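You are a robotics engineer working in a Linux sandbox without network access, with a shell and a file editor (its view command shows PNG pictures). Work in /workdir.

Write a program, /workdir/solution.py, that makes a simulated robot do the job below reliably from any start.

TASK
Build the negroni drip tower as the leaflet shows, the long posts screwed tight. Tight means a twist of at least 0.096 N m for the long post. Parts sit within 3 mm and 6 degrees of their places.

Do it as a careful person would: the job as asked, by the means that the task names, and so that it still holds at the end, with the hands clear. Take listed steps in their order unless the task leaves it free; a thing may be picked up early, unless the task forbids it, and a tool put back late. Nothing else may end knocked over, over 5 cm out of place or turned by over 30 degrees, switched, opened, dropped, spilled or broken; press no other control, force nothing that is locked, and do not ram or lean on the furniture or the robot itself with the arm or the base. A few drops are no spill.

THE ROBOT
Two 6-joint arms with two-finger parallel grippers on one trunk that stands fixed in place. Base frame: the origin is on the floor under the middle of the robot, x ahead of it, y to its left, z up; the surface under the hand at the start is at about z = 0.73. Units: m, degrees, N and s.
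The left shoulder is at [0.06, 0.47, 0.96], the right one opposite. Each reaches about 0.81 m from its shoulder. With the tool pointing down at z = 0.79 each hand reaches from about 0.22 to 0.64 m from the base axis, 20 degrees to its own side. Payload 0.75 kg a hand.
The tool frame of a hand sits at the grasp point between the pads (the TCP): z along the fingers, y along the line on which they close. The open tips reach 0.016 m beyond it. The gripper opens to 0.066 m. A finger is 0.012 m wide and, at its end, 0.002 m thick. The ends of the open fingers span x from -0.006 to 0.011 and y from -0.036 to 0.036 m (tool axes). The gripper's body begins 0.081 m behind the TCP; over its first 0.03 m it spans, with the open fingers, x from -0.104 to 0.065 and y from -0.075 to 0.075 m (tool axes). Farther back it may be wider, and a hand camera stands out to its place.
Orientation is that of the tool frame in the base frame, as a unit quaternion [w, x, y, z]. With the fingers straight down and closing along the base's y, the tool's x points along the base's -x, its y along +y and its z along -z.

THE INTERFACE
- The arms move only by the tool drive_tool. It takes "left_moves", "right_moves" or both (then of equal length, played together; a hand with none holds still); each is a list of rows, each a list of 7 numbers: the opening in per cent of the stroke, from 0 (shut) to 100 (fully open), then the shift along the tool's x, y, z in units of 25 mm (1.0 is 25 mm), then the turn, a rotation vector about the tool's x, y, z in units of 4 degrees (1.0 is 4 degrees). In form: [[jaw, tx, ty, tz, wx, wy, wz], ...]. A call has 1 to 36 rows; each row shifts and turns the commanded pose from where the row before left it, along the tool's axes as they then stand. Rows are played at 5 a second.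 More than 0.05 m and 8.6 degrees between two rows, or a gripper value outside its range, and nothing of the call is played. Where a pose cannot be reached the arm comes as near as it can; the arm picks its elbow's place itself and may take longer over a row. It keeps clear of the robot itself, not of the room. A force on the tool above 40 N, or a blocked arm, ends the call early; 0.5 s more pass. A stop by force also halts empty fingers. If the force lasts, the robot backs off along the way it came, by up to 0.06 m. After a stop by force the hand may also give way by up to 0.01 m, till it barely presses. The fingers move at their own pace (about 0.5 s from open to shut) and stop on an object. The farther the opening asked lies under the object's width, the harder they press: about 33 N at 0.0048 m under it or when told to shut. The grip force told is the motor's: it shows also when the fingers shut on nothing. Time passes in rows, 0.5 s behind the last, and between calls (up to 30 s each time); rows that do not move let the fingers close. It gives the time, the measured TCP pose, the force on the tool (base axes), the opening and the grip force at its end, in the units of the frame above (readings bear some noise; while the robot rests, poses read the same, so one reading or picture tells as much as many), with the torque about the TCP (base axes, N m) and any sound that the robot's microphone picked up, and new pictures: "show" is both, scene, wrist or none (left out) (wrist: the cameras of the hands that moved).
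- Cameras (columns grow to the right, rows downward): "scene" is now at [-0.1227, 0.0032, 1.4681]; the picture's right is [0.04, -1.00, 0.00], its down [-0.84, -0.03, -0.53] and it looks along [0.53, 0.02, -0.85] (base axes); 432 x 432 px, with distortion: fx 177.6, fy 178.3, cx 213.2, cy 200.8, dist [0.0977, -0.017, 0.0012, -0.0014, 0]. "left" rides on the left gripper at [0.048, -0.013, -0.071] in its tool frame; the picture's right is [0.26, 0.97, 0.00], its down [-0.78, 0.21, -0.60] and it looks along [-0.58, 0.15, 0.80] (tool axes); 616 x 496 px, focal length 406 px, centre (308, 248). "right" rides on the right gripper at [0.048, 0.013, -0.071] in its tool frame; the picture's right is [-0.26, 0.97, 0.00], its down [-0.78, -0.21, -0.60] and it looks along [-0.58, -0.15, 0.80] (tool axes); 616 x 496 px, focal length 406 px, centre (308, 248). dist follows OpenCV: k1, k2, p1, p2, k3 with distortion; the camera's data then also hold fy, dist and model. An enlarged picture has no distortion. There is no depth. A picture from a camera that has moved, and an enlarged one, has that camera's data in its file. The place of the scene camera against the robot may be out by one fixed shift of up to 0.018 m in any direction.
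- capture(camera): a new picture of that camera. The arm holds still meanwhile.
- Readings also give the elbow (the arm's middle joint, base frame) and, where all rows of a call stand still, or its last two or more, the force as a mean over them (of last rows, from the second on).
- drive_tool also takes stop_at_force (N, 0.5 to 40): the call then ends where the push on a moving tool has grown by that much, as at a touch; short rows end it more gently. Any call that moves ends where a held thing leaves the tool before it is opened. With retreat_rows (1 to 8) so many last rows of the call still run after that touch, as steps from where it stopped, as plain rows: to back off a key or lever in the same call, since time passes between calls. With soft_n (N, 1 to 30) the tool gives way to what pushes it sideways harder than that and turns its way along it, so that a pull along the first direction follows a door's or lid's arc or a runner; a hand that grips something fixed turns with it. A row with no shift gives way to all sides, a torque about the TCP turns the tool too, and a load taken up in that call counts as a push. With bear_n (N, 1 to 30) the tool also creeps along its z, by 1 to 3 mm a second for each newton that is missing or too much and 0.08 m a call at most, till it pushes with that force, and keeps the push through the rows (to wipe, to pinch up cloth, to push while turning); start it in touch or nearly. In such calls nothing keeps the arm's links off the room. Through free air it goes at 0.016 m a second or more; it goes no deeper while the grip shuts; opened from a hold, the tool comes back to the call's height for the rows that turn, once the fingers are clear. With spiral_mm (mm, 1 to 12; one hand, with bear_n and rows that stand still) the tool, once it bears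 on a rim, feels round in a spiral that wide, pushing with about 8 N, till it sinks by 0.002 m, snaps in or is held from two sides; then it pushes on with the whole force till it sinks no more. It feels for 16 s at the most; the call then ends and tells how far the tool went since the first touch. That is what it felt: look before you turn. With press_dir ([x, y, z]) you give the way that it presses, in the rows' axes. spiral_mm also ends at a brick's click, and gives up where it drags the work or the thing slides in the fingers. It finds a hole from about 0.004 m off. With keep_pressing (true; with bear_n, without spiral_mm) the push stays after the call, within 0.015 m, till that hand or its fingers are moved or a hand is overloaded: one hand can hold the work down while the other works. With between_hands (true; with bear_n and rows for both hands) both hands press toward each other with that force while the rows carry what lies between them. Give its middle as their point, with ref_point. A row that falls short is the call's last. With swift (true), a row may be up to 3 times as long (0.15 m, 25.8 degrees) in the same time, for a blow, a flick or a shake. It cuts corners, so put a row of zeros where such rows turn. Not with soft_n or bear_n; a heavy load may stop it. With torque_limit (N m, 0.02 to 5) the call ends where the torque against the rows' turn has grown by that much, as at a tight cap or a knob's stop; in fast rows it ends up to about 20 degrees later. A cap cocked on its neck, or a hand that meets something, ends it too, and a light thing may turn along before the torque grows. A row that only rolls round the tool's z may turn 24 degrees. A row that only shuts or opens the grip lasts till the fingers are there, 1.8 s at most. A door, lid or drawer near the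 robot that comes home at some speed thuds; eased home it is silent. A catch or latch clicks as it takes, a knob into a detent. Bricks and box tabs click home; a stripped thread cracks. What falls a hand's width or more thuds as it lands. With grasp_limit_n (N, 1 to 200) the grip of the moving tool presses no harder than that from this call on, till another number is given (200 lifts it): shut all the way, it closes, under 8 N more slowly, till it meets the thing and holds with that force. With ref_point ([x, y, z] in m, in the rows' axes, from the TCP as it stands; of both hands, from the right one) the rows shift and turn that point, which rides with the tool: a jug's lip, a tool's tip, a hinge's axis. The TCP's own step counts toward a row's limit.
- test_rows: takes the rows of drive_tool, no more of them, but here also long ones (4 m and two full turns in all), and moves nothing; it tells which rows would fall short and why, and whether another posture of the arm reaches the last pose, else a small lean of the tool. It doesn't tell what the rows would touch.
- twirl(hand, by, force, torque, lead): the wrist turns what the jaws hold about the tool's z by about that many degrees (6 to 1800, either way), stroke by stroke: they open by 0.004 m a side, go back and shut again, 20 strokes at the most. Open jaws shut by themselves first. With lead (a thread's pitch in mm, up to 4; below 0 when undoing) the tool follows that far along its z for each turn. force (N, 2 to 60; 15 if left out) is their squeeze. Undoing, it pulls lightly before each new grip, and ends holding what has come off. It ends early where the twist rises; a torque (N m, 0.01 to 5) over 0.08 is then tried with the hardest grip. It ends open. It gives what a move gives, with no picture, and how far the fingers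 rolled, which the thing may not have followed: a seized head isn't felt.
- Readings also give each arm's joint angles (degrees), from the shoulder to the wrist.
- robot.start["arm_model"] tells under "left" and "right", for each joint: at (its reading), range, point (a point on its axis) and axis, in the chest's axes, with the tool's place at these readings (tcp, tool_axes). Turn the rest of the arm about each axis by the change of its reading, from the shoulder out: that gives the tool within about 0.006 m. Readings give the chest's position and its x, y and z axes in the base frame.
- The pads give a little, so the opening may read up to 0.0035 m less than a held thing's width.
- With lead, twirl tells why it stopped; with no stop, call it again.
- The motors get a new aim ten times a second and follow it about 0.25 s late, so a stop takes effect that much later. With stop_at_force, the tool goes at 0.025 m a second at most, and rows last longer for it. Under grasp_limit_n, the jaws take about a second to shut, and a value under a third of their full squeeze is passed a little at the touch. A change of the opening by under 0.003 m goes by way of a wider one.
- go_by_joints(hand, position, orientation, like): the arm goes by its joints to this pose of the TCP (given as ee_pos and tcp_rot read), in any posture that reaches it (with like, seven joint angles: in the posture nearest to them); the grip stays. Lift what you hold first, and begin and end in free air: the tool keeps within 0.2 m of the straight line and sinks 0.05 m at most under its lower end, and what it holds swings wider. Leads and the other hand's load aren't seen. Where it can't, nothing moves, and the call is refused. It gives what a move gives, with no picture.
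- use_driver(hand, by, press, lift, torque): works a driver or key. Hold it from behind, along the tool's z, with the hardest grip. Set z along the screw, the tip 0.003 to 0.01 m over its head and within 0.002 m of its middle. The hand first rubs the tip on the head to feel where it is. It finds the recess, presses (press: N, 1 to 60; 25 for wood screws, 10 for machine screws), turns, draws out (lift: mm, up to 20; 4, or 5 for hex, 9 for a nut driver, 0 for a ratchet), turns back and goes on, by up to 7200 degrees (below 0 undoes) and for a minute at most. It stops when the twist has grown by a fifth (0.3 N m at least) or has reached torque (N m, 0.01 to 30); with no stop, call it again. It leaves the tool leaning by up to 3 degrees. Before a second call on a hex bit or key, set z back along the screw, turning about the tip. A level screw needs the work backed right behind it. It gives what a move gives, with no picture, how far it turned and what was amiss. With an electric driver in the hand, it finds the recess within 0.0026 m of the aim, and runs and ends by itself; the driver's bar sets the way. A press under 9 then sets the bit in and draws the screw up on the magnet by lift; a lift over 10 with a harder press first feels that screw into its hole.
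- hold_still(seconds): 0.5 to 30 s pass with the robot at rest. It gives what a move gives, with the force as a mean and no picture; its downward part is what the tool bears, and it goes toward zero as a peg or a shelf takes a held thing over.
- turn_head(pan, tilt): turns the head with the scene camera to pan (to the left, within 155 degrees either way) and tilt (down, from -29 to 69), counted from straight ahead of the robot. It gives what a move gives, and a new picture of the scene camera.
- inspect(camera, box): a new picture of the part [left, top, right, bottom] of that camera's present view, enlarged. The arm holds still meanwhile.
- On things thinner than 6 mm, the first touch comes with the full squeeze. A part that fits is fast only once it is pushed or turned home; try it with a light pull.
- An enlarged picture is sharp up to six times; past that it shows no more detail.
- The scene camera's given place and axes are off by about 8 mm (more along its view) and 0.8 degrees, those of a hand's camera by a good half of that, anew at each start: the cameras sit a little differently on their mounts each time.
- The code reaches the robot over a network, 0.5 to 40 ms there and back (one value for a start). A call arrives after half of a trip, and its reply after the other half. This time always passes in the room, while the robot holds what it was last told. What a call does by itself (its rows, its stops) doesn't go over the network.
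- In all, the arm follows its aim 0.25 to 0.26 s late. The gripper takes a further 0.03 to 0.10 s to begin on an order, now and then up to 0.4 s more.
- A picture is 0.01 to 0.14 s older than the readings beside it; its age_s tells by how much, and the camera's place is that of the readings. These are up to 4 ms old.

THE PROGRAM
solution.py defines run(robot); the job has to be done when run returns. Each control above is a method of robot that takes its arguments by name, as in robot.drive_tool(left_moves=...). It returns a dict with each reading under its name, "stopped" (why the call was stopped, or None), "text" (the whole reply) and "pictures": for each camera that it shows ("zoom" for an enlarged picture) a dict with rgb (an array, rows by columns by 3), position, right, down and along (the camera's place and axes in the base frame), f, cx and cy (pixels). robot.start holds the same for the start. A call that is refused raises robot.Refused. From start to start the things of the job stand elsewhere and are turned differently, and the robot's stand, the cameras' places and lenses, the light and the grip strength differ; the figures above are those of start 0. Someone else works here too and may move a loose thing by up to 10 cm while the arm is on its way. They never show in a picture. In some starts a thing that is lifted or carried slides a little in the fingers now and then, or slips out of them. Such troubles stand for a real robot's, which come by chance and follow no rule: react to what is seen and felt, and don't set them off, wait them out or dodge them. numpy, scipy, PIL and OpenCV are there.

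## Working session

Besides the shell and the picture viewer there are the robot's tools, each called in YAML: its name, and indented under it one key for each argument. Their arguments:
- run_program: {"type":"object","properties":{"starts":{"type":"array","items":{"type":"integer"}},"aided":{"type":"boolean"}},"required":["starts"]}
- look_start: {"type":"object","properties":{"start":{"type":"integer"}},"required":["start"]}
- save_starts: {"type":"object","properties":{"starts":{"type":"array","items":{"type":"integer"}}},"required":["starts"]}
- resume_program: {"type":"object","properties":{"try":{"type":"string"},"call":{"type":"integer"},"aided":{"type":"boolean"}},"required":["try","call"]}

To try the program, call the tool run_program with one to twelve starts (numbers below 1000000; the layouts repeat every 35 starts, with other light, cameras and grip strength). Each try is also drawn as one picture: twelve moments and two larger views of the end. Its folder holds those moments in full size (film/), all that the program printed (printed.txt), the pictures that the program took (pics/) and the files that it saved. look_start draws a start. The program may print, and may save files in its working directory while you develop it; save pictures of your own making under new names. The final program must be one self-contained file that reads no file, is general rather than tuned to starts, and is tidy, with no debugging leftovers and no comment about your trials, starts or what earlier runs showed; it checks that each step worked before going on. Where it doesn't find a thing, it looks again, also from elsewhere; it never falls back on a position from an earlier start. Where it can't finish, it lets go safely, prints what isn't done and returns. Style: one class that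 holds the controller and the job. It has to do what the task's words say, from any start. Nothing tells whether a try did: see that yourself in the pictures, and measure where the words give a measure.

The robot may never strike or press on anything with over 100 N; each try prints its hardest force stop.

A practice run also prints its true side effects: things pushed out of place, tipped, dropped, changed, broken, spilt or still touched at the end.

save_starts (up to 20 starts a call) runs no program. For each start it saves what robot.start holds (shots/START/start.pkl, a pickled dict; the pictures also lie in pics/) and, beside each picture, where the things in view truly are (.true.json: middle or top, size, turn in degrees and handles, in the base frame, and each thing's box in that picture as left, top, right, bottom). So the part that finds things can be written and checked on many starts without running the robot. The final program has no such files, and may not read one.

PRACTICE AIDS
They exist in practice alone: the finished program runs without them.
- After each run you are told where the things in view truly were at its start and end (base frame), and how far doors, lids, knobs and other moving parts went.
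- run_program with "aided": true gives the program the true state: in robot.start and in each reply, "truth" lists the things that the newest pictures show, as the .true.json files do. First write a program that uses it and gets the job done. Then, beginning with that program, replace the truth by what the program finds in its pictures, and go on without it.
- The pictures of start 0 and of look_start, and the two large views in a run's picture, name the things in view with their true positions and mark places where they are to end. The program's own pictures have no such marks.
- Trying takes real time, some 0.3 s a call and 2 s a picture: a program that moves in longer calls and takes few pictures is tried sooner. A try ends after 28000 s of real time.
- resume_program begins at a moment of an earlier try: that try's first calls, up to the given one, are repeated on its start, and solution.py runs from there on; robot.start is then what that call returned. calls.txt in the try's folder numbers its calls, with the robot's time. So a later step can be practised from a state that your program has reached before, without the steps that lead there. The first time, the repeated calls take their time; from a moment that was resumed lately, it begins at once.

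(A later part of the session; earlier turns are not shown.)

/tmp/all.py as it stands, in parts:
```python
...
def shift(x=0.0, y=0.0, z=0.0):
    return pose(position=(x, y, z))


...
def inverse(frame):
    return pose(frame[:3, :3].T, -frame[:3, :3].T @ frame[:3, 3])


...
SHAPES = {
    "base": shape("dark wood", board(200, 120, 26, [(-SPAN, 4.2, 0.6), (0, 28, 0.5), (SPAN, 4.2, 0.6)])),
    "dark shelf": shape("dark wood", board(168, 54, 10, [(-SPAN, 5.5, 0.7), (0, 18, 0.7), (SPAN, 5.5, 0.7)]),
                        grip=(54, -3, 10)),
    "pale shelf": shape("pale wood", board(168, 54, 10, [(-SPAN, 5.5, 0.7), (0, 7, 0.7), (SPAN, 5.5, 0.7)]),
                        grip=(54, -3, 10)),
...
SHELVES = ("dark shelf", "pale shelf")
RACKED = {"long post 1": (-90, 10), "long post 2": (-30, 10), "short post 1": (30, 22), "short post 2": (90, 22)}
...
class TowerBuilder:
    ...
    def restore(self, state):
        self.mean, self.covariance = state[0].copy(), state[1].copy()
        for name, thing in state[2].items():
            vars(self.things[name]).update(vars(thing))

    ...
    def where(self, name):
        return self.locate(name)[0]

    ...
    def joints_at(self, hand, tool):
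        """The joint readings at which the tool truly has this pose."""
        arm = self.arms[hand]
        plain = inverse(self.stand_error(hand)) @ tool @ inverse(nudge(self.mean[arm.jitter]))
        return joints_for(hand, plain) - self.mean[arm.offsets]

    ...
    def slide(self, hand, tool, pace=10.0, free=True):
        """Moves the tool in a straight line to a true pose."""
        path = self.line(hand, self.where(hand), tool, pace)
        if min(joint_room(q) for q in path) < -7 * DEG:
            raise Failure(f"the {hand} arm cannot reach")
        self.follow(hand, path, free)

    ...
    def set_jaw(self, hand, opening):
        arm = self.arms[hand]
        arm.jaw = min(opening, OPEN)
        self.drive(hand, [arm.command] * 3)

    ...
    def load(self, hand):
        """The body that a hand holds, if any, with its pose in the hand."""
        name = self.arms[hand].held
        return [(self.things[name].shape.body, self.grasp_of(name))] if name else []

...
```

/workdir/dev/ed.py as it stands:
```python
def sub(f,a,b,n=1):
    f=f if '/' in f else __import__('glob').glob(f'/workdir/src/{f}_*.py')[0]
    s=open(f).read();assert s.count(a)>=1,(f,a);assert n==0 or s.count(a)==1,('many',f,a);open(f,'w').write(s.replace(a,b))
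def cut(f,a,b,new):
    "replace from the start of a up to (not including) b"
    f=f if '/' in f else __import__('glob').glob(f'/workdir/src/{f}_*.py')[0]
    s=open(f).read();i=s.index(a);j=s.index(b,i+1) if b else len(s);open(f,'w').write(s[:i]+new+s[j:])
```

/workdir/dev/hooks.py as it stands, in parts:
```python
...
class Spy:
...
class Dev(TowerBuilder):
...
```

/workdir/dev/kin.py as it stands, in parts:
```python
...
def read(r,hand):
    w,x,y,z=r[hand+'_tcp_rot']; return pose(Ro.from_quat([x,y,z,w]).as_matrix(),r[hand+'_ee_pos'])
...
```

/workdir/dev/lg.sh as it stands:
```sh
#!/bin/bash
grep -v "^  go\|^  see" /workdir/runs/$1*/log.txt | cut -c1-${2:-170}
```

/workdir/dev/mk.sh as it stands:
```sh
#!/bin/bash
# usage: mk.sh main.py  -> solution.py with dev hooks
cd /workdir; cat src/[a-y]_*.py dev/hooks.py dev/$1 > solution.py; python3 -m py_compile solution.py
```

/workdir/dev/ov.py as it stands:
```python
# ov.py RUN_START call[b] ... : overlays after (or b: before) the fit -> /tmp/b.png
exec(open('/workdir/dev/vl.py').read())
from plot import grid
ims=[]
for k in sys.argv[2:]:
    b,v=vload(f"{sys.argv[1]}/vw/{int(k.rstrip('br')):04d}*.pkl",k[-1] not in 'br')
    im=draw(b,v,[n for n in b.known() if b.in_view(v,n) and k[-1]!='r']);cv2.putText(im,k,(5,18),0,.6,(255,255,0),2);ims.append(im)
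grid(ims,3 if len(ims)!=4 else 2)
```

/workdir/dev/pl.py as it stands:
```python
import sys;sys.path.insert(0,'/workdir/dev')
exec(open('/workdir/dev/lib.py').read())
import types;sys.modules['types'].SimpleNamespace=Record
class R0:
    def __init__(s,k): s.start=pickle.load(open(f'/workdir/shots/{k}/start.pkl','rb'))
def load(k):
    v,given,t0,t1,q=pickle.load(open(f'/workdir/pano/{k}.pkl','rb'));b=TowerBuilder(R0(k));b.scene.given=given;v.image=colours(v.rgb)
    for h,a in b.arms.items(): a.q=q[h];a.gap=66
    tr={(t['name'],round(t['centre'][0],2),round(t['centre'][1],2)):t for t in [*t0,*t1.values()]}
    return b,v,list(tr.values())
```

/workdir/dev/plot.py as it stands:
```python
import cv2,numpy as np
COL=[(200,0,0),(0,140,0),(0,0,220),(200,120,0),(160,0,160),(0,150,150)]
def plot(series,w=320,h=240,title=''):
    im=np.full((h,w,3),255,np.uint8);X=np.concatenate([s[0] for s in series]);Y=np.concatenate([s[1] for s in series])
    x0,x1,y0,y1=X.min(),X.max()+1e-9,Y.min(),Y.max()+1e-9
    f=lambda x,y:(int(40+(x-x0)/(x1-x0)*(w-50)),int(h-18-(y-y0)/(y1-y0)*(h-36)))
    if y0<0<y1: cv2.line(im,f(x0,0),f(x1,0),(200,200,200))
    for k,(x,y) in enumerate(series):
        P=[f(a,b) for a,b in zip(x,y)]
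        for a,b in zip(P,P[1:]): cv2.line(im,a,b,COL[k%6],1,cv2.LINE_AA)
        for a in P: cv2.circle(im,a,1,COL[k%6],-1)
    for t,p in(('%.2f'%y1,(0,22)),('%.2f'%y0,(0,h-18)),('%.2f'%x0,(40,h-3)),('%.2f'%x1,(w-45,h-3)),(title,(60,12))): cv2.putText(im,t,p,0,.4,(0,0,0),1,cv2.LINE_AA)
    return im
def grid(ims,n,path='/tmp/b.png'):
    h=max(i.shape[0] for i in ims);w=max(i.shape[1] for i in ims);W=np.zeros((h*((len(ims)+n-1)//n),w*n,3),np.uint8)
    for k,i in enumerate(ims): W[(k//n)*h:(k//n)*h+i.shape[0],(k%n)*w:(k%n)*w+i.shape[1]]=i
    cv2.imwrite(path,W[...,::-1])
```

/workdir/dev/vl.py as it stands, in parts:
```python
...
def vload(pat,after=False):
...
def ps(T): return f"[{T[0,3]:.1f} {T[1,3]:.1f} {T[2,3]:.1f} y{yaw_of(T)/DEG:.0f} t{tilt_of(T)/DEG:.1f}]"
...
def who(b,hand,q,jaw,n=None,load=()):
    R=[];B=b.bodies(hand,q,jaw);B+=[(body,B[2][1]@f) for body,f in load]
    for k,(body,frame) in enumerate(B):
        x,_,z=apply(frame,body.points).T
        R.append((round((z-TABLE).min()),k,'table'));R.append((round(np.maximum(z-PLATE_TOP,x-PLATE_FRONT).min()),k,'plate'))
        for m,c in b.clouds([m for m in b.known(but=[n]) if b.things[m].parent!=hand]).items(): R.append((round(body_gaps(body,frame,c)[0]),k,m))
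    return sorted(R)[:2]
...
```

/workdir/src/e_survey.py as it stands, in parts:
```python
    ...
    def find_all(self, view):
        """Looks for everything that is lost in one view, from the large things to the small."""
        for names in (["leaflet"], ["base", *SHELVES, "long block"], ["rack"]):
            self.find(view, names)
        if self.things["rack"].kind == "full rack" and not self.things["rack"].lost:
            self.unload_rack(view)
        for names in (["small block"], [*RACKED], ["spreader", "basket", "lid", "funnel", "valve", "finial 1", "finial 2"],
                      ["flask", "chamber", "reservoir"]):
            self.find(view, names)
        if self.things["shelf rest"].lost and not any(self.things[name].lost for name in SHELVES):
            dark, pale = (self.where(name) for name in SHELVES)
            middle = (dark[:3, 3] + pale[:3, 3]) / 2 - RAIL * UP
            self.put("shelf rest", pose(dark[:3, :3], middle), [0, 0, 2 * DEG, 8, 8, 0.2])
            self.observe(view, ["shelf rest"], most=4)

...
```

View /tmp/f15.png

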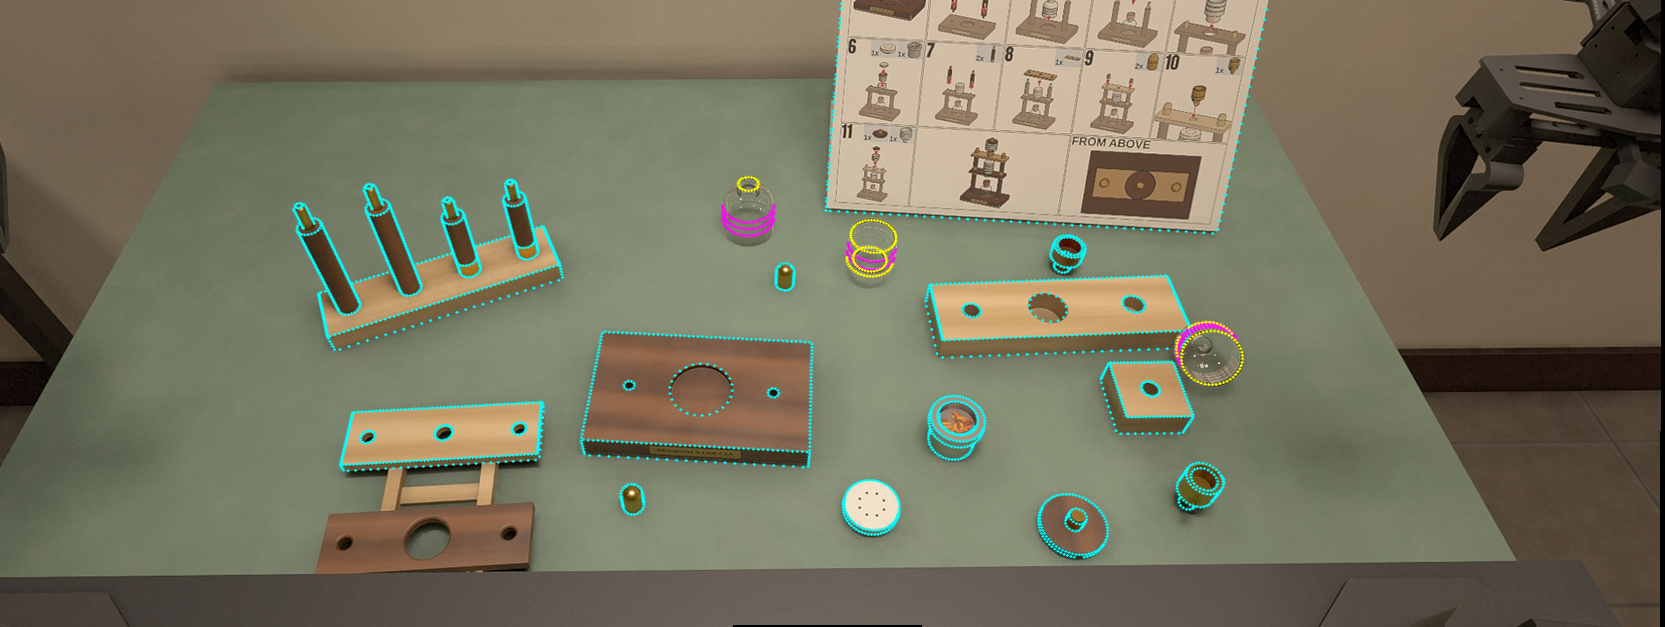

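```bash
cd /workdir && cat > /tmp/e.py <<'E'
exec(open('/workdir/dev/ed.py').read())
sub('e','''(["leaflet"], ["base", *SHELVES, "long block"], ["rack"]):''','''(["leaflet"], ["base", "pale shelf", "long block"], ["rack"]):''')
sub('e','''        for names in (["small block"], [*RACKED], ["spreader", "basket", "lid", "funnel", "valve", "finial 1", "finial 2"],
                      ["flask", "chamber", "reservoir"]):''','''        for names in (["dark shelf", "small block"], [*RACKED],
                      ["spreader", "basket", "lid", "funnel", "valve", "finial 1", "finial 2"],
                      ["flask", "chamber", "reservoir"]):''')
E
python3 /tmp/e.py; export OMP_NUM_THREADS=1; (python3 dev/s2.py 15 0 1 2 3 4 5 6 7 8 > /tmp/o1 &  python3 dev/s2.py 9 10 11 12 13 14 16 17 18 19 > /tmp/o2; wait); cat /tmp/o1 /tmp/o2; dev/lg.sh 024_start2 200 | head -80
```

```text
15 38s LOST [] BAD ['valve:4mm t0/0', 'reservoir:6mm t53/53'] low {}
0 37s LOST [] BAD ['valve:5mm t0/0', 'reservoir:10mm t0/0'] low {}
1 38s LOST [] BAD ['valve:5mm t0/0', 'reservoir:27mm t91/90'] low {}
2 36s LOST [] BAD ['valve:5mm t0/0', 'reservoir:11mm t0/0'] low {}
3 37s LOST [] BAD ['valve:5mm t0/0', 'reservoir:5mm t4/4'] low {}
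4 39s LOST [] BAD ['valve:5mm t0/0'] low {}
5 37s LOST [] BAD ['valve:5mm t0/0'] low {}
6 36s LOST [] BAD ['valve:5mm t0/0'] low {}
7 35s LOST [] BAD ['valve:5mm t0/0'] low {}
8 39s LOST [] BAD ['valve:5mm t0/0'] low {}
9 41s LOST [] BAD ['finial 1:39mm t0/0', 'valve:8mm t65/61'] low {}
10 37s LOST [] BAD ['chamber:5mm t1/0'] low {}
11 37s LOST [] BAD ['valve:5mm t0/0', 'reservoir:6mm t4/4'] low {}
12 35s LOST [] BAD ['valve:6mm t0/0'] low {}
13 36s LOST [] BAD ['valve:6mm t0/0'] low {}
14 37s LOST [] BAD ['valve:5mm t0/0', 'reservoir:24mm t90/90'] low {}
16 36s LOST [] BAD ['valve:6mm t0/0'] low {}
17 37s LOST [] BAD ['chamber:5mm t1/0', 'valve:4mm t0/0'] low {}
18 36s LOST [] BAD ['valve:5mm t0/0'] low {}
19 39s LOST [] BAD ['valve:5mm t0/0'] low {}
work[] call 0 t=0.0 cpu=1
  find_all 15 missing []
  ex 53 valve [ 548 -568  751] err[12 12  0] t0/0 dyaw87.8
  ex 55 spreader [ 456 -381  736] err[12  7 -1] t2/0
  ex 57 reservoir [ 455 -361  774] err[13  7 -1] t1/0
  ex 59 lid [ 345 -335  743] err[11  7  0] t0/0
  ex 61 chamber [ 449 -271  759] err[11  7  1] t0/0
  ex 63 funnel [ 347 -241  746] err[10  7  0] t0/0
  ex 65 finial 2 [ 347 -196  743] err[10  7  0] t0/0
  ex 67 flask [ 612 -164  763] err[10  9  0] t0/0
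  ex 69 basket [341  27 748] err[9 8 0] t0/0
  ex 74 finial 1 [639  52 743] err[ 9 10  0] t0/0
  find_all 74 missing []
scan[] call 74 t=267.8 cpu=62
  label 1 base [470 -97 743] err[10  8  0] t0/0 dyaw0.8
left off [-0.55  0.05  0.25  0.63 -2.15  3.04] stand [-0.04  0.1 ] [0.76 6.84 2.06] mount [-0.18  0.45  0.26] [ 2.06 -0.19 -4.75]
right off [ 1.46  0.18 -0.34 -3.79  0.2   2.43] stand [-0.25  0.24] [12.11  7.92  2.19] mount [ 0.12 -0.31 -0.22] [ 3.6   1.18 -3.71]
scene [-0.19 -0.22  0.3 ] [-0.17 -4.9  -5.97]
  site [470.3 -96.8 729.9 y99 t0.2] [344.0 -18.0 729.9 y99 t0.2]
relocate['basket'] call 82 t=304.1 cpu=67
  held right tilt 10 gap 45.1
  slid 95 basket [0.8 1.1 47.3 y-120 t171.0]
  lower 99 basket -0.2
drag[] call 102 t=345.9 cpu=69
  dragged base [347 -14 743] err[9 7 0] t0/0 dyaw0.0 site [344.0 -18.0 729.9 y99 t0.2]
install['long post 1'] call 116 t=381.6 cpu=75
  held left tilt 20 gap 19.6
  lower 138 long post 1 0.2
  seat 141 long post 1 [356 -79 825] err[9 7 1] t0/0
screw_in['long post 1'] call 141 t=436.0 cpu=77
  twist 0.141 [349.0 -15.0 729.9 y98 t0.2]
install['long post 2'] call 223 t=547.0 cpu=78
  held left tilt 0 gap 19.6
  slid 238 long post 2 [-0.7 -1.5 106.3 y60 t179.9]
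  lower 247 long post 2 1.0
  seat 250 long post 2 [340  51 825] err[9 8 1] t0/0
screw_in['long post 2'] call 250 t=597.6 cpu=81
  twist 0.166 [348.9 -13.1 729.9 y98 t0.2]
install['flask'] call 325 t=690.3 cpu=82
!! call 330 pick['flask', 'right'] Failure the flask is not where it was ['pick', 'look_before', 'miss']
withdraw[] call 330 t=714.2 cpu=83
work[] call 335 t=727.5 cpu=83
  find_all 346 missing []
  ex 349 flask [ 648 -109  763] err[10  8  0] t0/0
  find_all 349 missing []
scan[] call 349 t=746.0 cpu=92
install['flask'] call 349 t=746.0 cpu=98
  held right tilt 37 gap 51.5
  slid 362 flask [1.6 0.9 35.6 y-150 t145.7]
  lower 373 flask 0.1
!! call 378 check_seat['flask'] Failure the flask is not where it was ['check_seat', 'miss']
withdraw[] call 378 t=802.7 cpu=103
work[] call 383 t=816.8 cpu=103
  find_all 394 missing []
  ex 399 flask [340 -17 779] err[12  8 -4] t1/0
  find_all 399 missing []
scan[] call 399 t=850.9 cpu=117
  misfit flask 1.69 [1.0 -2.7 -4.2 y-97 t0.9]
relocate['flask'] call 399 t=850.9 cpu=119
Traceback (most recent call last):
  File "solution.py", line 2176, in run
    try: b.build()
         ~~~~~~~^^
  File "solution.py", line 2036, in build
    self.work()
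    ~~~~~~~~~^^
  File "solution.py", line 2134, in g
    try: r=f(s,*a,**k)
           ~^^^^^^^^^^
  File "solution.py", line 1991, in work
    awkward = self.look_ahead(awkward)
  File "solution.py", line 1870, in look_ahead
    awkward += [name] * (cost == np.inf)
               ~~~~~~~^~~~~~~~~~~~~~~~~~
TypeError: can't multiply sequence by non-int of type 'numpy.bool'

left off [-0.53  0.1   0.19  0.67 -2.14  3.13] stand [-0.01 -0.01] [0.53 6.93 1.34] mount [-0.21  0.4   0.29] [ 2.15 -0.19 -4.59]
right off [ 1.44  0.19 -0.33 -3.76  0.21  2.35] stand [-0.28  0.15] [11.9   8.12  1.58] mount [ 0.15 -0.31 -0.18] [ 3.43  1.34 -3.5 ]
scene [-0.13 -0.27  0.27] [ 0.74 -3.89 -5.4 ]
END calls 399 pics 101 cpu 144 wall 675 undone ['flask', 'funnel', 'dark shelf', 'chamber', 'basket', 'spreader', 'short post 1', 'short post 2', 'pale shelf', 'finial 1', 'finial 2', 'valve', 'reserv
```

```bash
cd /workdir && ls runs/024_start2*/vw | sed -n '/037/p;/039/p' | tr '\n' ' '; grep -n "see 3[6-9]" runs/024_start2*/log.txt | cut -c1-200; OMP_NUM_THREADS=1 python3 dev/ov.py 024_start2 376r 376b 376 378r 378b 378
```

```text
0373.pkl 0376.pkl 0378.pkl 0394_pano.pkl 0397.pkl 0399.pkl after0373.pkl after0376.pkl after0378.pkl after0394.pkl after0397.pkl 56:  see 38 right base:0.65/2.3 rack:0.84/0.3 shelfrest:0.69/1.0 longblock:0.66/4.1 smallblock:0.64/4.7 darkshelf:0.77/1.2 paleshelf:0.75/0.7
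57:  see 38 right leaflet:0.90/0.3 longpost1:0.90/0.1 longpost2:0.75/0.1 flask:0.38/0.0 funnel:0.79/0.0 chamber:0.40/0.0 basket:0.65/0.1 spreader:0.83/0.1 shortpost1:0.80/0.0 shortpost2:0.78/0.0 valve
412:  see 362 right flask:0.37/0.0
413:  see 362 right flask:0.93/2.7
415:  see 362 right base:0.58/0.7 longpost1:0.80/0.8 longpost2:1.00/0.7
418:  see 365 right flask:0.93/0.0
419:  see 365 right base:0.73/0.2 longpost1:1.00/0.2 longpost2:1.00/0.5
427:  see 373 right flask:0.95/0.0
430:  see 376 right base:0.17/0.9 longpost1:0.41/0.4 longpost2:0.80/1.4 flask:0.25/0.9
432:  see 378 right base:0.18/0.1 shelfrest:0.50/0.0 longblock:0.96/0.0 darkshelf:0.87/0.0 paleshelf:0.89/0.0
433:  see 378 right base:0.19/1.4 longpost1:0.32/1.3 longpost2:0.58/1.6 flask:0.11/1.4
438:  see 394 scene base:0.17/0.0
439:  see 394 scene funnel:0.90/0.1
440:  see 394 scene darkshelf:0.91/0.0
441:  see 394 scene chamber:0.48/0.0
442:  see 394 scene basket:0.50/0.0
443:  see 394 scene spreader:0.89/0.0
444:  see 394 scene shortpost1:0.95/0.0
445:  see 394 scene shortpost2:0.96/0.0
446:  see 394 scene paleshelf:0.90/0.0
447:  see 394 scene finial1:0.72/0.0
448:  see 394 scene finial2:0.85/0.0
449:  see 394 scene valve:0.54/0.0
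450:  see 394 scene reservoir:0.57/0.0
451:  see 394 scene lid:0.77/0.0
452:  see 394 scene base:0.95/1.9
453:  see 394 scene flask:0.66/4.5
456:  see 397 right base:0.69/0.1 rack:0.86/0.0 shelfrest:0.36/0.0 darkshelf:0.88/0.0 paleshelf:0.84/0.0
457:  see 397 right flask:0.54/18.7
459:  see 399 right base:0.72/0.1 shelfrest:0.66/0.0 darkshelf:0.84/0.0 paleshelf:0.89/0.0
460:  see 399 right flask:0.76/0.8
```

View /tmp/b.png

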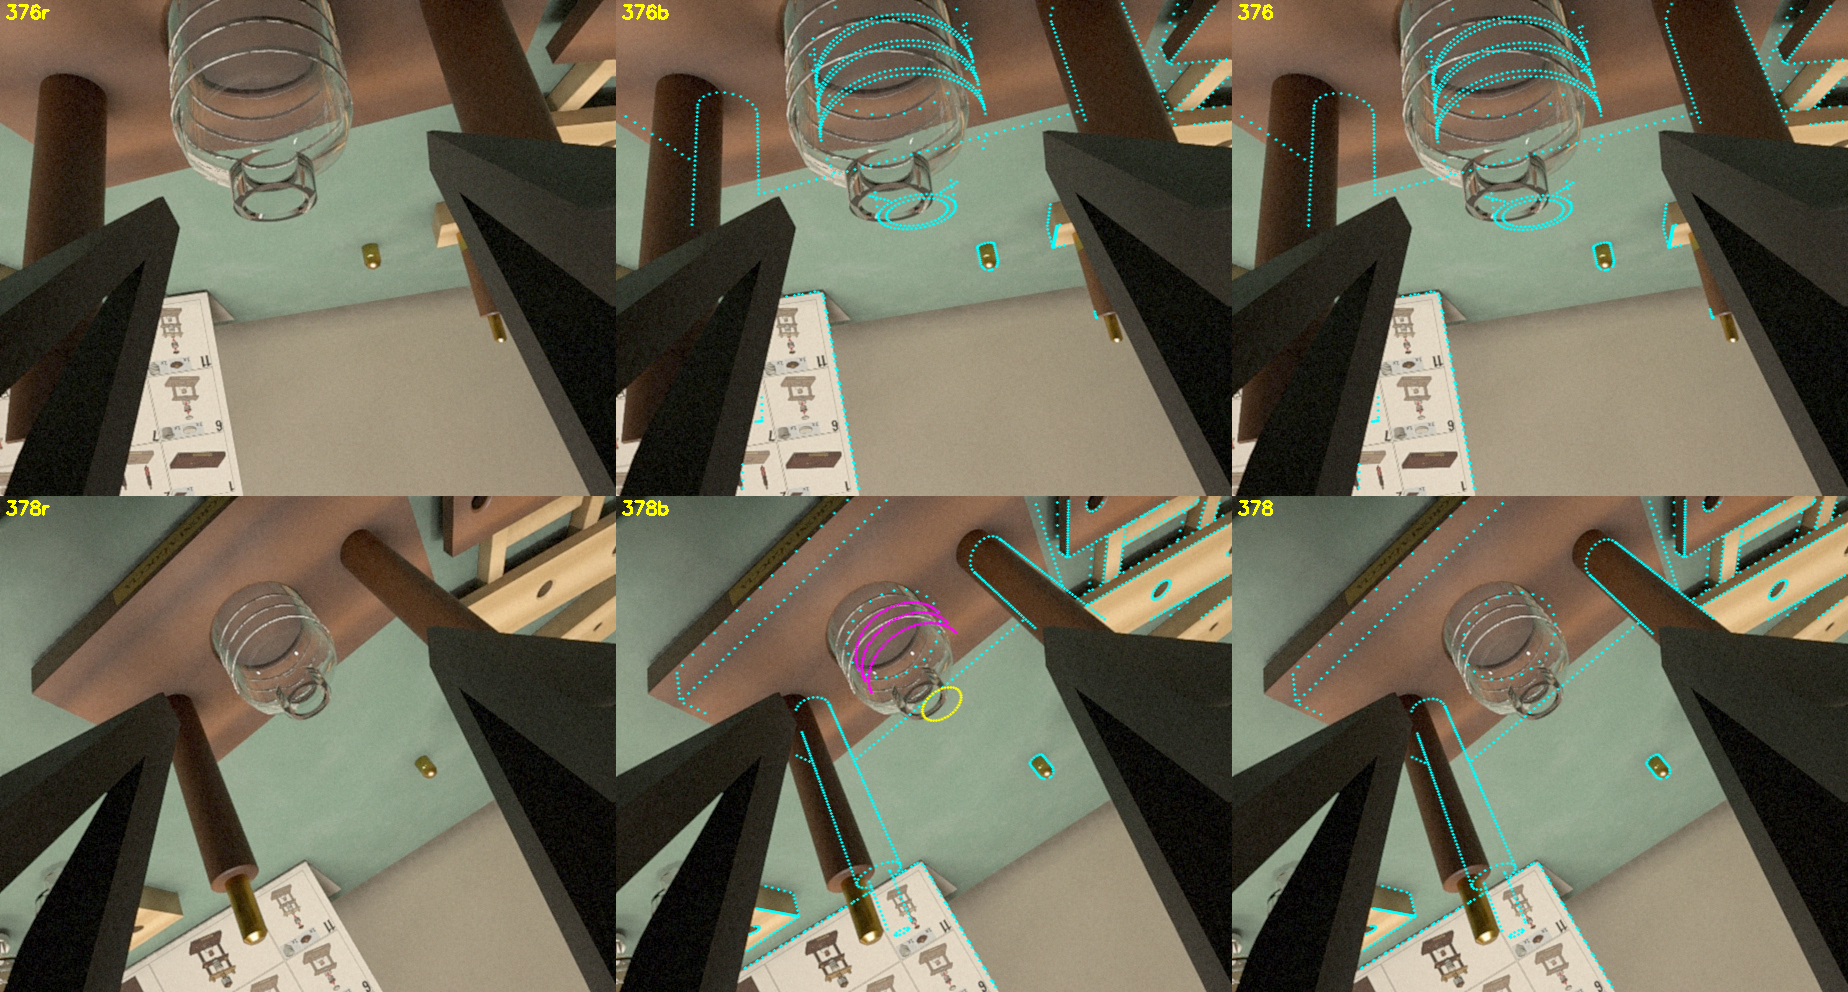

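```bash
cd /workdir && sed -n 400,436p runs/024_start2*/log.txt | cut -c1-200
```

```text
  go 350 r 19 q [30 47 73  1 23  2] err [0.65 0.78 3.59] 0.26 F [3.9 1.  3.3] gap 65.8
  see 351 right flask:0.78/0.3
  see 351 right leaflet:0.96/0.2 finial1:0.89/0.1
  go 352 r 3 q [30 52 68  1 23  1] err [-4.07 -1.97 -0.66] 0.57 F [-11.3  -6.3   1.9] gap 65.8
  go 353 r 5 q [30 59 58  2 26  1] err [-3.31 -3.51 -3.9 ] 0.99 F [-11.1  -5.8   4.4] gap 65.8
  go 354 r 1 q [30 59 58  2 26  1] err [ 0.25 -1.41 -1.08] 0.16 F [-11.   -7.3   3.6] gap 65.8
  go 355 r 1 q [30 59 58  2 26  1] err [ 0.05 -1.01 -1.09] 0.31 F [-8.7 -5.9  2.9] gap 65.8
  go 356 r 1 q [30 59 58  2 26  1] err [ 0.34  0.09 -0.39] 0.43 F [-12.7  -7.    3.8] gap 65.8
  go 358 r 6 q [30 56 58  2 29  0] err [-1.34 -0.41 -0.98] 0.35 F [15.3  8.9 -5.9] gap 51.5
  held right tilt 37 gap 51.5
  see 359 right flask:0.95/0.5
  go 361 r 43 q [ 68  37  92 -47  42  94] err [-1.12  0.24 -2.28] 0.53 F [-0.5 -2.2  1.8] gap 51.5
  see 362 right flask:0.37/0.0
  see 362 right flask:0.93/2.7
  slid 362 flask [1.6 0.9 35.6 y-150 t145.7]
  see 362 right base:0.58/0.7 longpost1:0.80/0.8 longpost2:1.00/0.7
  go 363 r 2 q [ 68  37  91 -42  43  90] err [0.18 1.6  1.6 ] 0.48 F [-0.4 -0.7 -6.3] gap 51.5
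  go 364 r 2 q [ 68  38  91 -43  42  91] err [0.1  0.34 0.87] 0.40 F [0.7 2.8 2.8] gap 51.5
  see 365 right flask:0.93/0.0
  see 365 right base:0.73/0.2 longpost1:1.00/0.2 longpost2:1.00/0.5
  go 366 r 2 q [ 68  38  92 -43  41  92] err [ 0.76 -0.82  0.17] 0.15 F [1.1 1.9 3. ] gap 51.5
  go 367 r 1 q [ 68  39  92 -44  41  92] err [ 0.53 -1.8  -0.53] 0.25 F [0.2 3.  2.7] gap 51.5
  go 368 r 1 q [ 68  39  92 -44  41  92] err [ 0.    2.02 -0.44] 0.99 F [-3.9 -8.7  1.6] gap 51.5
  go 369 r 1 q [ 68  39  92 -44  41  92] err [1.49 0.73 0.35] 0.24 F [ 1.  -0.3  1.9] gap 51.5
  go 370 r 1 q [ 68  39  92 -44  41  92] err [ 0.18 -2.27  0.75] 0.27 F [ 3.6  9.6 -5.9] gap 51.5
  go 371 r 3 q [ 68  40  92 -45  40  93] err [-0.66 -0.37  0.58] 0.28 F [-3.5 -7.5  2.2] gap 51.5
  go 372 r 2 q [ 68  40  92 -45  40  94] err [-0.01  0.96  3.16] 0.32 F [ -4.4 -10.4   8.1] gap 51.5
  see 373 right flask:0.95/0.0
  lower 373 flask 0.1
  go 375 r 8 q [ 71  32  96 -42  45  92] err [0.19 2.17 1.2 ] 0.39 F [ 3.6  8.9 -6. ] gap 66.0
  see 376 right base:0.17/0.9 longpost1:0.41/0.4 longpost2:0.80/1.4 flask:0.25/0.9
  go 377 r 11 q [ 72  18 107 -25  36 103] err [0.91 1.86 1.73] 0.25 F [ 2.1  9.2 -1.9] gap 66.0
  see 378 right base:0.18/0.1 shelfrest:0.50/0.0 longblock:0.96/0.0 darkshelf:0.87/0.0 paleshelf:0.89/0.0
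  see 378 right base:0.19/1.4 longpost1:0.32/1.3 longpost2:0.58/1.6 flask:0.11/1.4
!! call 378 check_seat['flask'] Failure the flask is not where it was ['check_seat', 'miss']
withdraw[] call 378 t=802.7 cpu=103
  go 383 r 46 q [ -5 -21 114   0  87   0] err [ 0.95 -0.28  1.52] 0.42 F [6.9 0.1 3.2] gap 66.0
```

```bash
cd /workdir && cat > /tmp/q.py <<'E'
exec(open('/workdir/dev/vl.py').read())
b,v=vload('024_start2/vw/0373*',True)
a=b.arms['right'];T=b.where('right')
for back in (0,10,20,30,40,58):
    q=b.joints_at('right',T@shift(z=-back));print(back,who(b,'right',q,66,'flask'),who(b,'right',q,60,'flask'))
print(ps(inverse(b.where('base'))@T),(inverse(b.where('base'))@T)[:3,:3])
b2,v=vload('024_start2/vw/0399*',False);print(ps(b.where('base')),ps(b2.where('base')))
E
OMP_NUM_THREADS=1 python3 /tmp/q.py; cat dev/fing.py | head -30
```

```text
0 [(5, 0, 'long post 1'), (5, 1, 'long post 2')] [(6, 1, 'long post 2'), (6, 2, 'long post 1')]
10 [(7, 1, 'long post 2'), (8, 0, 'long post 1')] [(10, 0, 'long post 1'), (10, 1, 'long post 2')]
20 [(10, 1, 'long post 2'), (11, 0, 'long post 1')] [(12, 1, 'long post 2'), (13, 0, 'long post 1')]
30 [(14, 0, 'long post 1'), (14, 1, 'long post 2')] [(15, 1, 'long post 2'), (16, 0, 'long post 1')]
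40 [(16, 1, 'long post 2'), (17, 0, 'long post 1')] [(19, 0, 'long post 1'), (19, 1, 'long post 2')]
58 [(22, 0, 'long post 1'), (22, 1, 'long post 2')] [(24, 1, 'long post 2'), (25, 0, 'long post 1')]
[0.9 -2.0 55.7 y90 t145.6] [[-0.    1.    0.  ]
 [ 0.83  0.   -0.56]
 [-0.56 -0.   -0.83]]
[346.7 -11.6 729.9 y99 t0.2] [336.9 -18.5 729.9 y97 t0.2]
from prof import *
log,pics=pickle.load(open('../runs/007_start0/log.pkl','rb'))
ims=[]
def gridim(p,C,fn,x0,x1,y0,y1,s,title):
    X,Y=np.meshgrid(np.arange(x0,x1,1/s),np.arange(y0,y1,1/s));uv=proj(p,C,fn(X,Y)/1e3).astype(np.float32)
    im=cv2.remap((255*(p['rgb']/255.)**.5).astype(np.uint8),uv[...,0],uv[...,1],cv2.INTER_LINEAR);o=im.copy()
    for k in range(-200,200,10):
        x=int((k-x0)*s);y=int((k-y0)*s);cv2.line(o,(x,0),(x,999),(0,255,255));cv2.line(o,(0,y),(999,y),(0,255,255))
        if s>4 or k%20==0: cv2.putText(im,str(k),(x-6,im.shape[0]-4),0,.35,(255,255,0));cv2.putText(im,str(k),(0,y+4),0,.35,(255,255,0))
    im=cv2.addWeighted(im,.8,o,.2,0);cv2.putText(im,title,(30,14),0,.5,(255,255,0));return im
for h,j,r in pics:
    if j!=100: continue
    p=r['pictures'][h];C=mount(h)@se3(np.r_[np.radians(CAL[h][1][:3]),np.array(CAL[h][1][3:])/1e3])
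    for sg in(-1,1):
        ims.append(gridim(p,C,lambda X,Y:np.stack([X,X*0+sg*33,Y],-1),-40,40,-70,25,5.5,f'{h} plane y={sg*33} (x,z)'))
for roll,r,p in log:
    T=fk('left',ik('left',read(r,'left'))+np.radians(CAL['left'][0]));C=inv(T)@campose(p)
    print(roll,C[:3,3]/np.linalg.norm(C[:3,3]))
grid(ims,4)
# carve the fingers from the masks at all openings
g=np.stack(np.meshgrid(np.arange(-30,40,1.),np.arange(0,45,1.),np.arange(-60,22,2.),indexing='ij'),-1)
occ=np.ones(g.shape[:3],bool)
for h,j,r in pics:
    p=r['pictures'][h];C=mount(h)@se3(np.r_[np.radians(CAL[h][1][:3]),np.array(CAL[h][1][3:])/1e3])
    f=cv2.GaussianBlur(p['rgb'].astype(np.float32),(0,0),1);free=(f[...,1]>75)&(f[...,1]>f[...,0]*1.1)
    for sg in(-1,1):
        P=g*[1,sg,1]+[0,sg*r[h+'_finger_gap']*500,0];uv=np.round(proj(p,C,P/1e3)).astype(int)
        k=(uv[...,0]>=0)&(uv[...,0]<616)&(uv[...,1]>=0)&(uv[...,1]<496)
        occ[k]&=~free[uv[k][:,1],uv[k][:,0]]
for iz in range(g.shape[2]-1,0,-2):
```

```bash
cd /workdir && OMP_NUM_THREADS=1 python3 dev/ov.py 024_start2 365 373r 373
```

```text
(no output)
```

View /tmp/b.png

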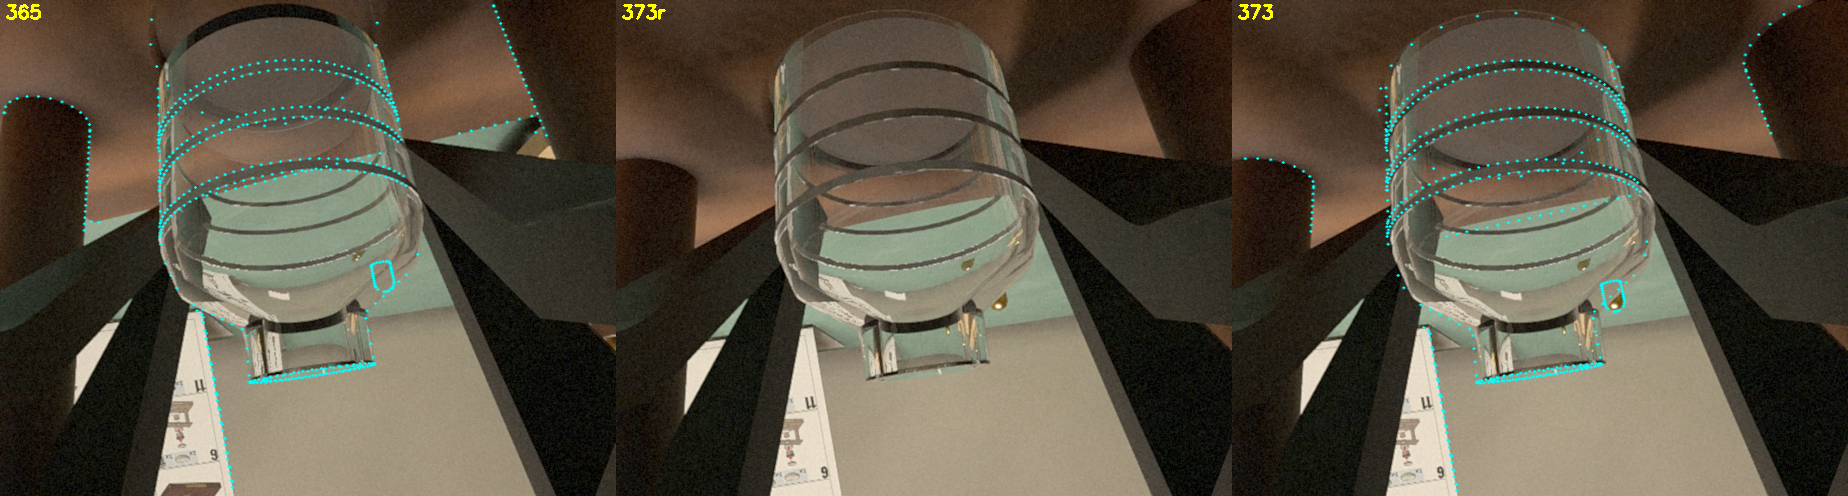

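```bash
cd /workdir && cat dev/x12.py | head -20; cat > dev/x13.py <<'E'
def run(robot):
    b=Dev(Spy(robot))
    import glob
    d=glob.glob('/workdir/runs/024_start2*')[0]
    v,m,c,t,arms,scene,to=pickle.load(open(d+'/vw/0373.pkl','rb'));m,t=pickle.load(open(d+'/vw/after0373.pkl','rb'))
    for x in t.values(): x.shape=SHAPES[x.kind]
    b.restore((m,c.astype(float),t));b.arms=arms;b.scene=scene
    def tell(tag):
        p=b.robot.inspect(camera='scene',box=[170,150,270,250]);cv2.imwrite(f'z_{tag}.png',p['pictures']['zoom']['rgb'][...,::-1])
        print(tag,ps(b.where('right')),b.arms['right'].force,[(t['name'][:5],t['centre'],t['yaw']) for t in p['truth'] if t['name'] in('tower base','flask')])
    tell('a');b.arms['right'].held=None
    b.set_jaw('right',66);tell('b');T=b.where('right')
    for k in range(1,5):
        b.slide('right',T@shift(z=-14*k),pace=8,free=False);tell(f'c{k}')
E
dev/mk.sh x13.py; ls runs | tail -9
```

```text
def run(robot):
    b=Dev(Spy(robot));reload(b,'024_start0/st/0564_install.pkl');t0=time.time()
    n='short post 2';goal=b.seat_of(n);plan=b.plan_move(n,b.where(n),goal);hand=plan.hand;arm=b.arms[hand]
    def tip(tag):
        seat=b.where('base')@shift(SEATS[n][0],0,SEATS[n][1]);T,ch=b.locate(n);tool=b.where(hand)
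        x=unit(tool[:3,0]*(1,1,0));y=np.cross(UP,x);d=T[:3,3]-seat[:3,3]
        say('TIP',tag,b.robot.n,'x %.2f y %.2f z %.2f'%(d@x,d@y,d[2]),'lean %.1f %.1f'%(T[:3,2]@x/DEG,T[:3,2]@y/DEG),'tilt %.0f'%(180-tilt_of(b.grasp_of(n))/DEG),arm.force)
        return d[2]
    try:
        b.pick(n,hand,plan.grasp);seat=b.hover(n,goal)
        tool=lambda h,a=0,o=(0,0): b.tool_for(n,shift(*o,h)@b.where('base')@seat@turn(2,a*DEG))
        def look(tag):
            b.check_grip(b.hand_view(hand),n);return tip(tag)
        def align():
            for h in (13,7):
                v=b.hand_view(hand);b.check_grip(v,n);b.check_tower(v);b.slide(hand,tool(16+h),pace=5)
            for h in (5,4,3.5,3):
                b.follow(hand,[b.joints_at(hand,tool(16+h))])
                if norm((b.where(n)[:3,3]-(b.where('base')@seat)[:3,3])[:2])<.6: break
            tip('aligned')
023_start7
024_start0
024_start1
024_start2
024_start3
024_start4
024_start5
025_start0
026_start0
```

resume_program:
  try: "024_start2"
  call: 373
  aided: true

```text
start 2: the program ran to its end; ended at 800 s after 11 calls; force stops 0; side effects: none; picture: runs/027_start2/film.png
truly, at the start (base frame, m): tower base middle [0.46, -0.105, 0.743], turned -82.0 degrees; short post middle [0.561, 0.181, 0.801], turned -80.0 degrees; finial middle [0.337, -0.203, 0.743], turned -166.0 degrees; short post middle [0.571, 0.122, 0.801], turned -80.0 degrees; finial middle [0.63, 0.042, 0.743], turned -73.0 degrees; dark shelf middle [0.349, 0.181, 0.749], turned -97.0 degrees; pale shelf middle [0.449, 0.169, 0.749], turned -97.0 degrees; flask middle [0.602, -0.173, 0.763], turned -132.0 degrees; copper funnel middle [0.337, -0.248, 0.746], turned -176.0 degrees; infusion chamber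 middle [0.438, -0.278, 0.758], turned -9.0 degrees; peel basket middle [0.332, 0.019, 0.748], turned 139.0 degrees; drip spreader middle [0.444, -0.388, 0.737], turned 156.0 degrees; drip valve middle [0.536, -0.58, 0.751], turned 5.0 degrees; reservoir middle [0.442, -0.368, 0.775], turned 46.0 degrees; reservoir lid middle [0.334, -0.342, 0.743], turned 120.0 degrees; long post middle [0.541, 0.299, 0.815], turned 100.0 degrees
truly, at the end (base frame, m): tower base middle [0.328, -0.027, 0.743], turned -83.0 degrees; short post middle [0.561, 0.181, 0.801], turned -80.0 degrees; finial middle [0.337, -0.203, 0.743], turned -166.0 degrees; short post middle [0.571, 0.122, 0.801], turned -80.0 degrees; finial middle [0.63, 0.042, 0.743], turned -73.0 degrees; dark shelf middle [0.349, 0.181, 0.749], turned -97.0 degrees; pale shelf middle [0.449, 0.169, 0.749], turned -97.0 degrees; flask middle [0.328, -0.026, 0.783], turned -157.0 degrees; copper funnel middle [0.337, -0.248, 0.746], turned -176.0 degrees; infusion chamber middle [0.438, -0.278, 0.758], turned -9.0 degrees; reservoir middle [0.442, -0.368, 0.775], turned 46.0 degrees; reservoir lid middle [0.334, -0.342, 0.743], turned 120.0 degrees; long post middle [0.336, -0.092, 0.819], turned 52.0 degrees; long post middle [0.321, 0.039, 0.819], turned 69.0 degrees; shelf rest middle [0.399, 0.175, 0.737], turned -97.0 degrees; post block middle [0.556, 0.211, 0.747], turned -80.0 degrees
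a [348.7 -10.3 785.6 y-171 t145.8] [ -4.9 -11.3   9. ] [('tower', [0.338, -0.019, 0.743], -81.0), ('flask', [0.338, -0.018, 0.783], -155.0)]
b [348.8 -10.2 785.0 y-171 t145.8] [-4.4 -8.   7.4] [('tower', [0.338, -0.018, 0.743], -82.0), ('flask', [0.338, -0.017, 0.783], -156.0)]
c1 [341.8 -16.8 785.6 y-172 t146.5] [  7.9  12.3 -16.2] [('tower', [0.332, -0.024, 0.743], -83.0), ('flask', [0.332, -0.023, 0.783], -156.0)]
c2 [333.7 -18.6 799.6 y-171 t146.4] [ 2.9  3.9 -8.8] [('tower', [0.328, -0.027, 0.743], -83.0), ('flask', [0.328, -0.026, 0.783], -157.0)]
c3 [325.5 -12.4 820.0 y-172 t145.7] [ 4.   7.6 -5. ] [('tower', [0.328, -0.027, 0.743], -83.0), ('flask', [0.328, -0.026, 0.783], -157.0)]
c4 [317.6 -12.2 832.9 y-171 t145.8] [ 2.7  9.5 -5. ] [('tower', [0.328, -0.027, 0.743], -83.0), ('flask', [0.328, -0.026, 0.783], -157.0)]
```

```bash
cd /workdir && cat dev/plot.py | head -12; python3 - <<'E'
import cv2,numpy as np
ims=[cv2.imread(f'runs/027_start2/z_{t}.png') for t in('a','b','c1','c2','c3','c4')]
ims=[cv2.resize((255*(i/255.)**.6).astype(np.uint8),(600,600)) for i in ims]
cv2.imwrite('/tmp/b.png',np.vstack([np.hstack(ims[:3]),np.hstack(ims[3:])]))
E
```

```text
import cv2,numpy as np
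COL=[(200,0,0),(0,140,0),(0,0,220),(200,120,0),(160,0,160),(0,150,150)]
def plot(series,w=320,h=240,title=''):
    im=np.full((h,w,3),255,np.uint8);X=np.concatenate([s[0] for s in series]);Y=np.concatenate([s[1] for s in series])
    x0,x1,y0,y1=X.min(),X.max()+1e-9,Y.min(),Y.max()+1e-9
    f=lambda x,y:(int(40+(x-x0)/(x1-x0)*(w-50)),int(h-18-(y-y0)/(y1-y0)*(h-36)))
    if y0<0<y1: cv2.line(im,f(x0,0),f(x1,0),(200,200,200))
    for k,(x,y) in enumerate(series):
        P=[f(a,b) for a,b in zip(x,y)]
        for a,b in zip(P,P[1:]): cv2.line(im,a,b,COL[k%6],1,cv2.LINE_AA)
        for a in P: cv2.circle(im,a,1,COL[k%6],-1)
    for t,p in(('%.2f'%y1,(0,22)),('%.2f'%y0,(0,h-18)),('%.2f'%x0,(40,h-3)),('%.2f'%x1,(w-45,h-3)),(title,(60,12))): cv2.putText(im,t,p,0,.4,(0,0,0),1,cv2.LINE_AA)
```

View /tmp/b.png

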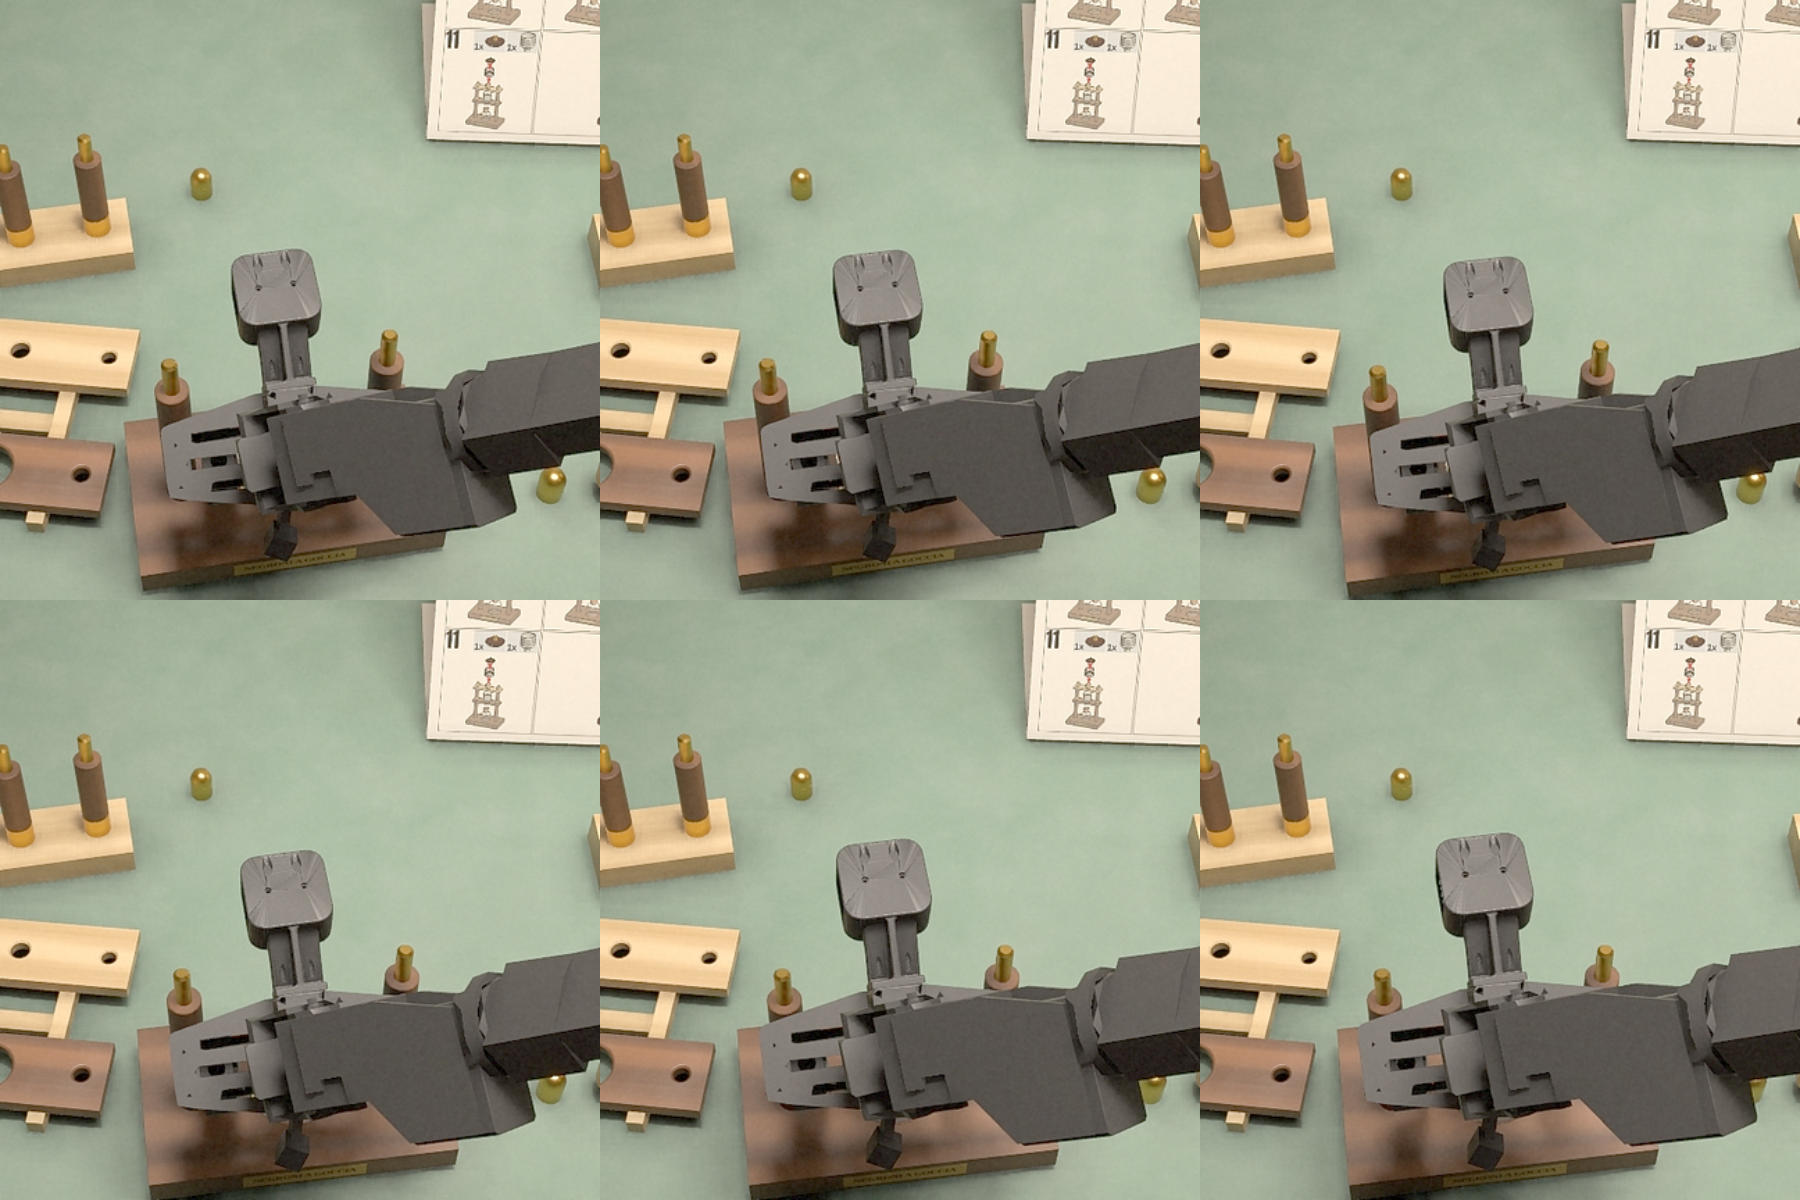

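```bash
cd /workdir && cat > /tmp/e.py <<'E'
s=open('/workdir/dev/x13.py').read()
s=s[:s.index("    def tell")]+'''    def tell(tag):
        p=b.robot.inspect(camera='scene',box=[170,150,270,250]);a=b.arms['right']
        print(tag,ps(b.where('right')),a.force,a.gap,a.squeeze,[(t['centre'],t['yaw'],t['tilt']) for t in p['truth'] if t['name'] in('tower base',)])
    b.arms['right'].held=None
    for j in (58,62,66,60):
        b.set_jaw('right',j);tell(f'j{j}')
    T=b.where('right')
    for k in range(1,4):
        b.slide('right',T@shift(z=-14*k),pace=8,free=False);tell(f'c{k}')
'''
open('/workdir/dev/x13.py','w').write(s)
E
python3 /tmp/e.py; dev/mk.sh x13.py
```

```text
(no output)
```

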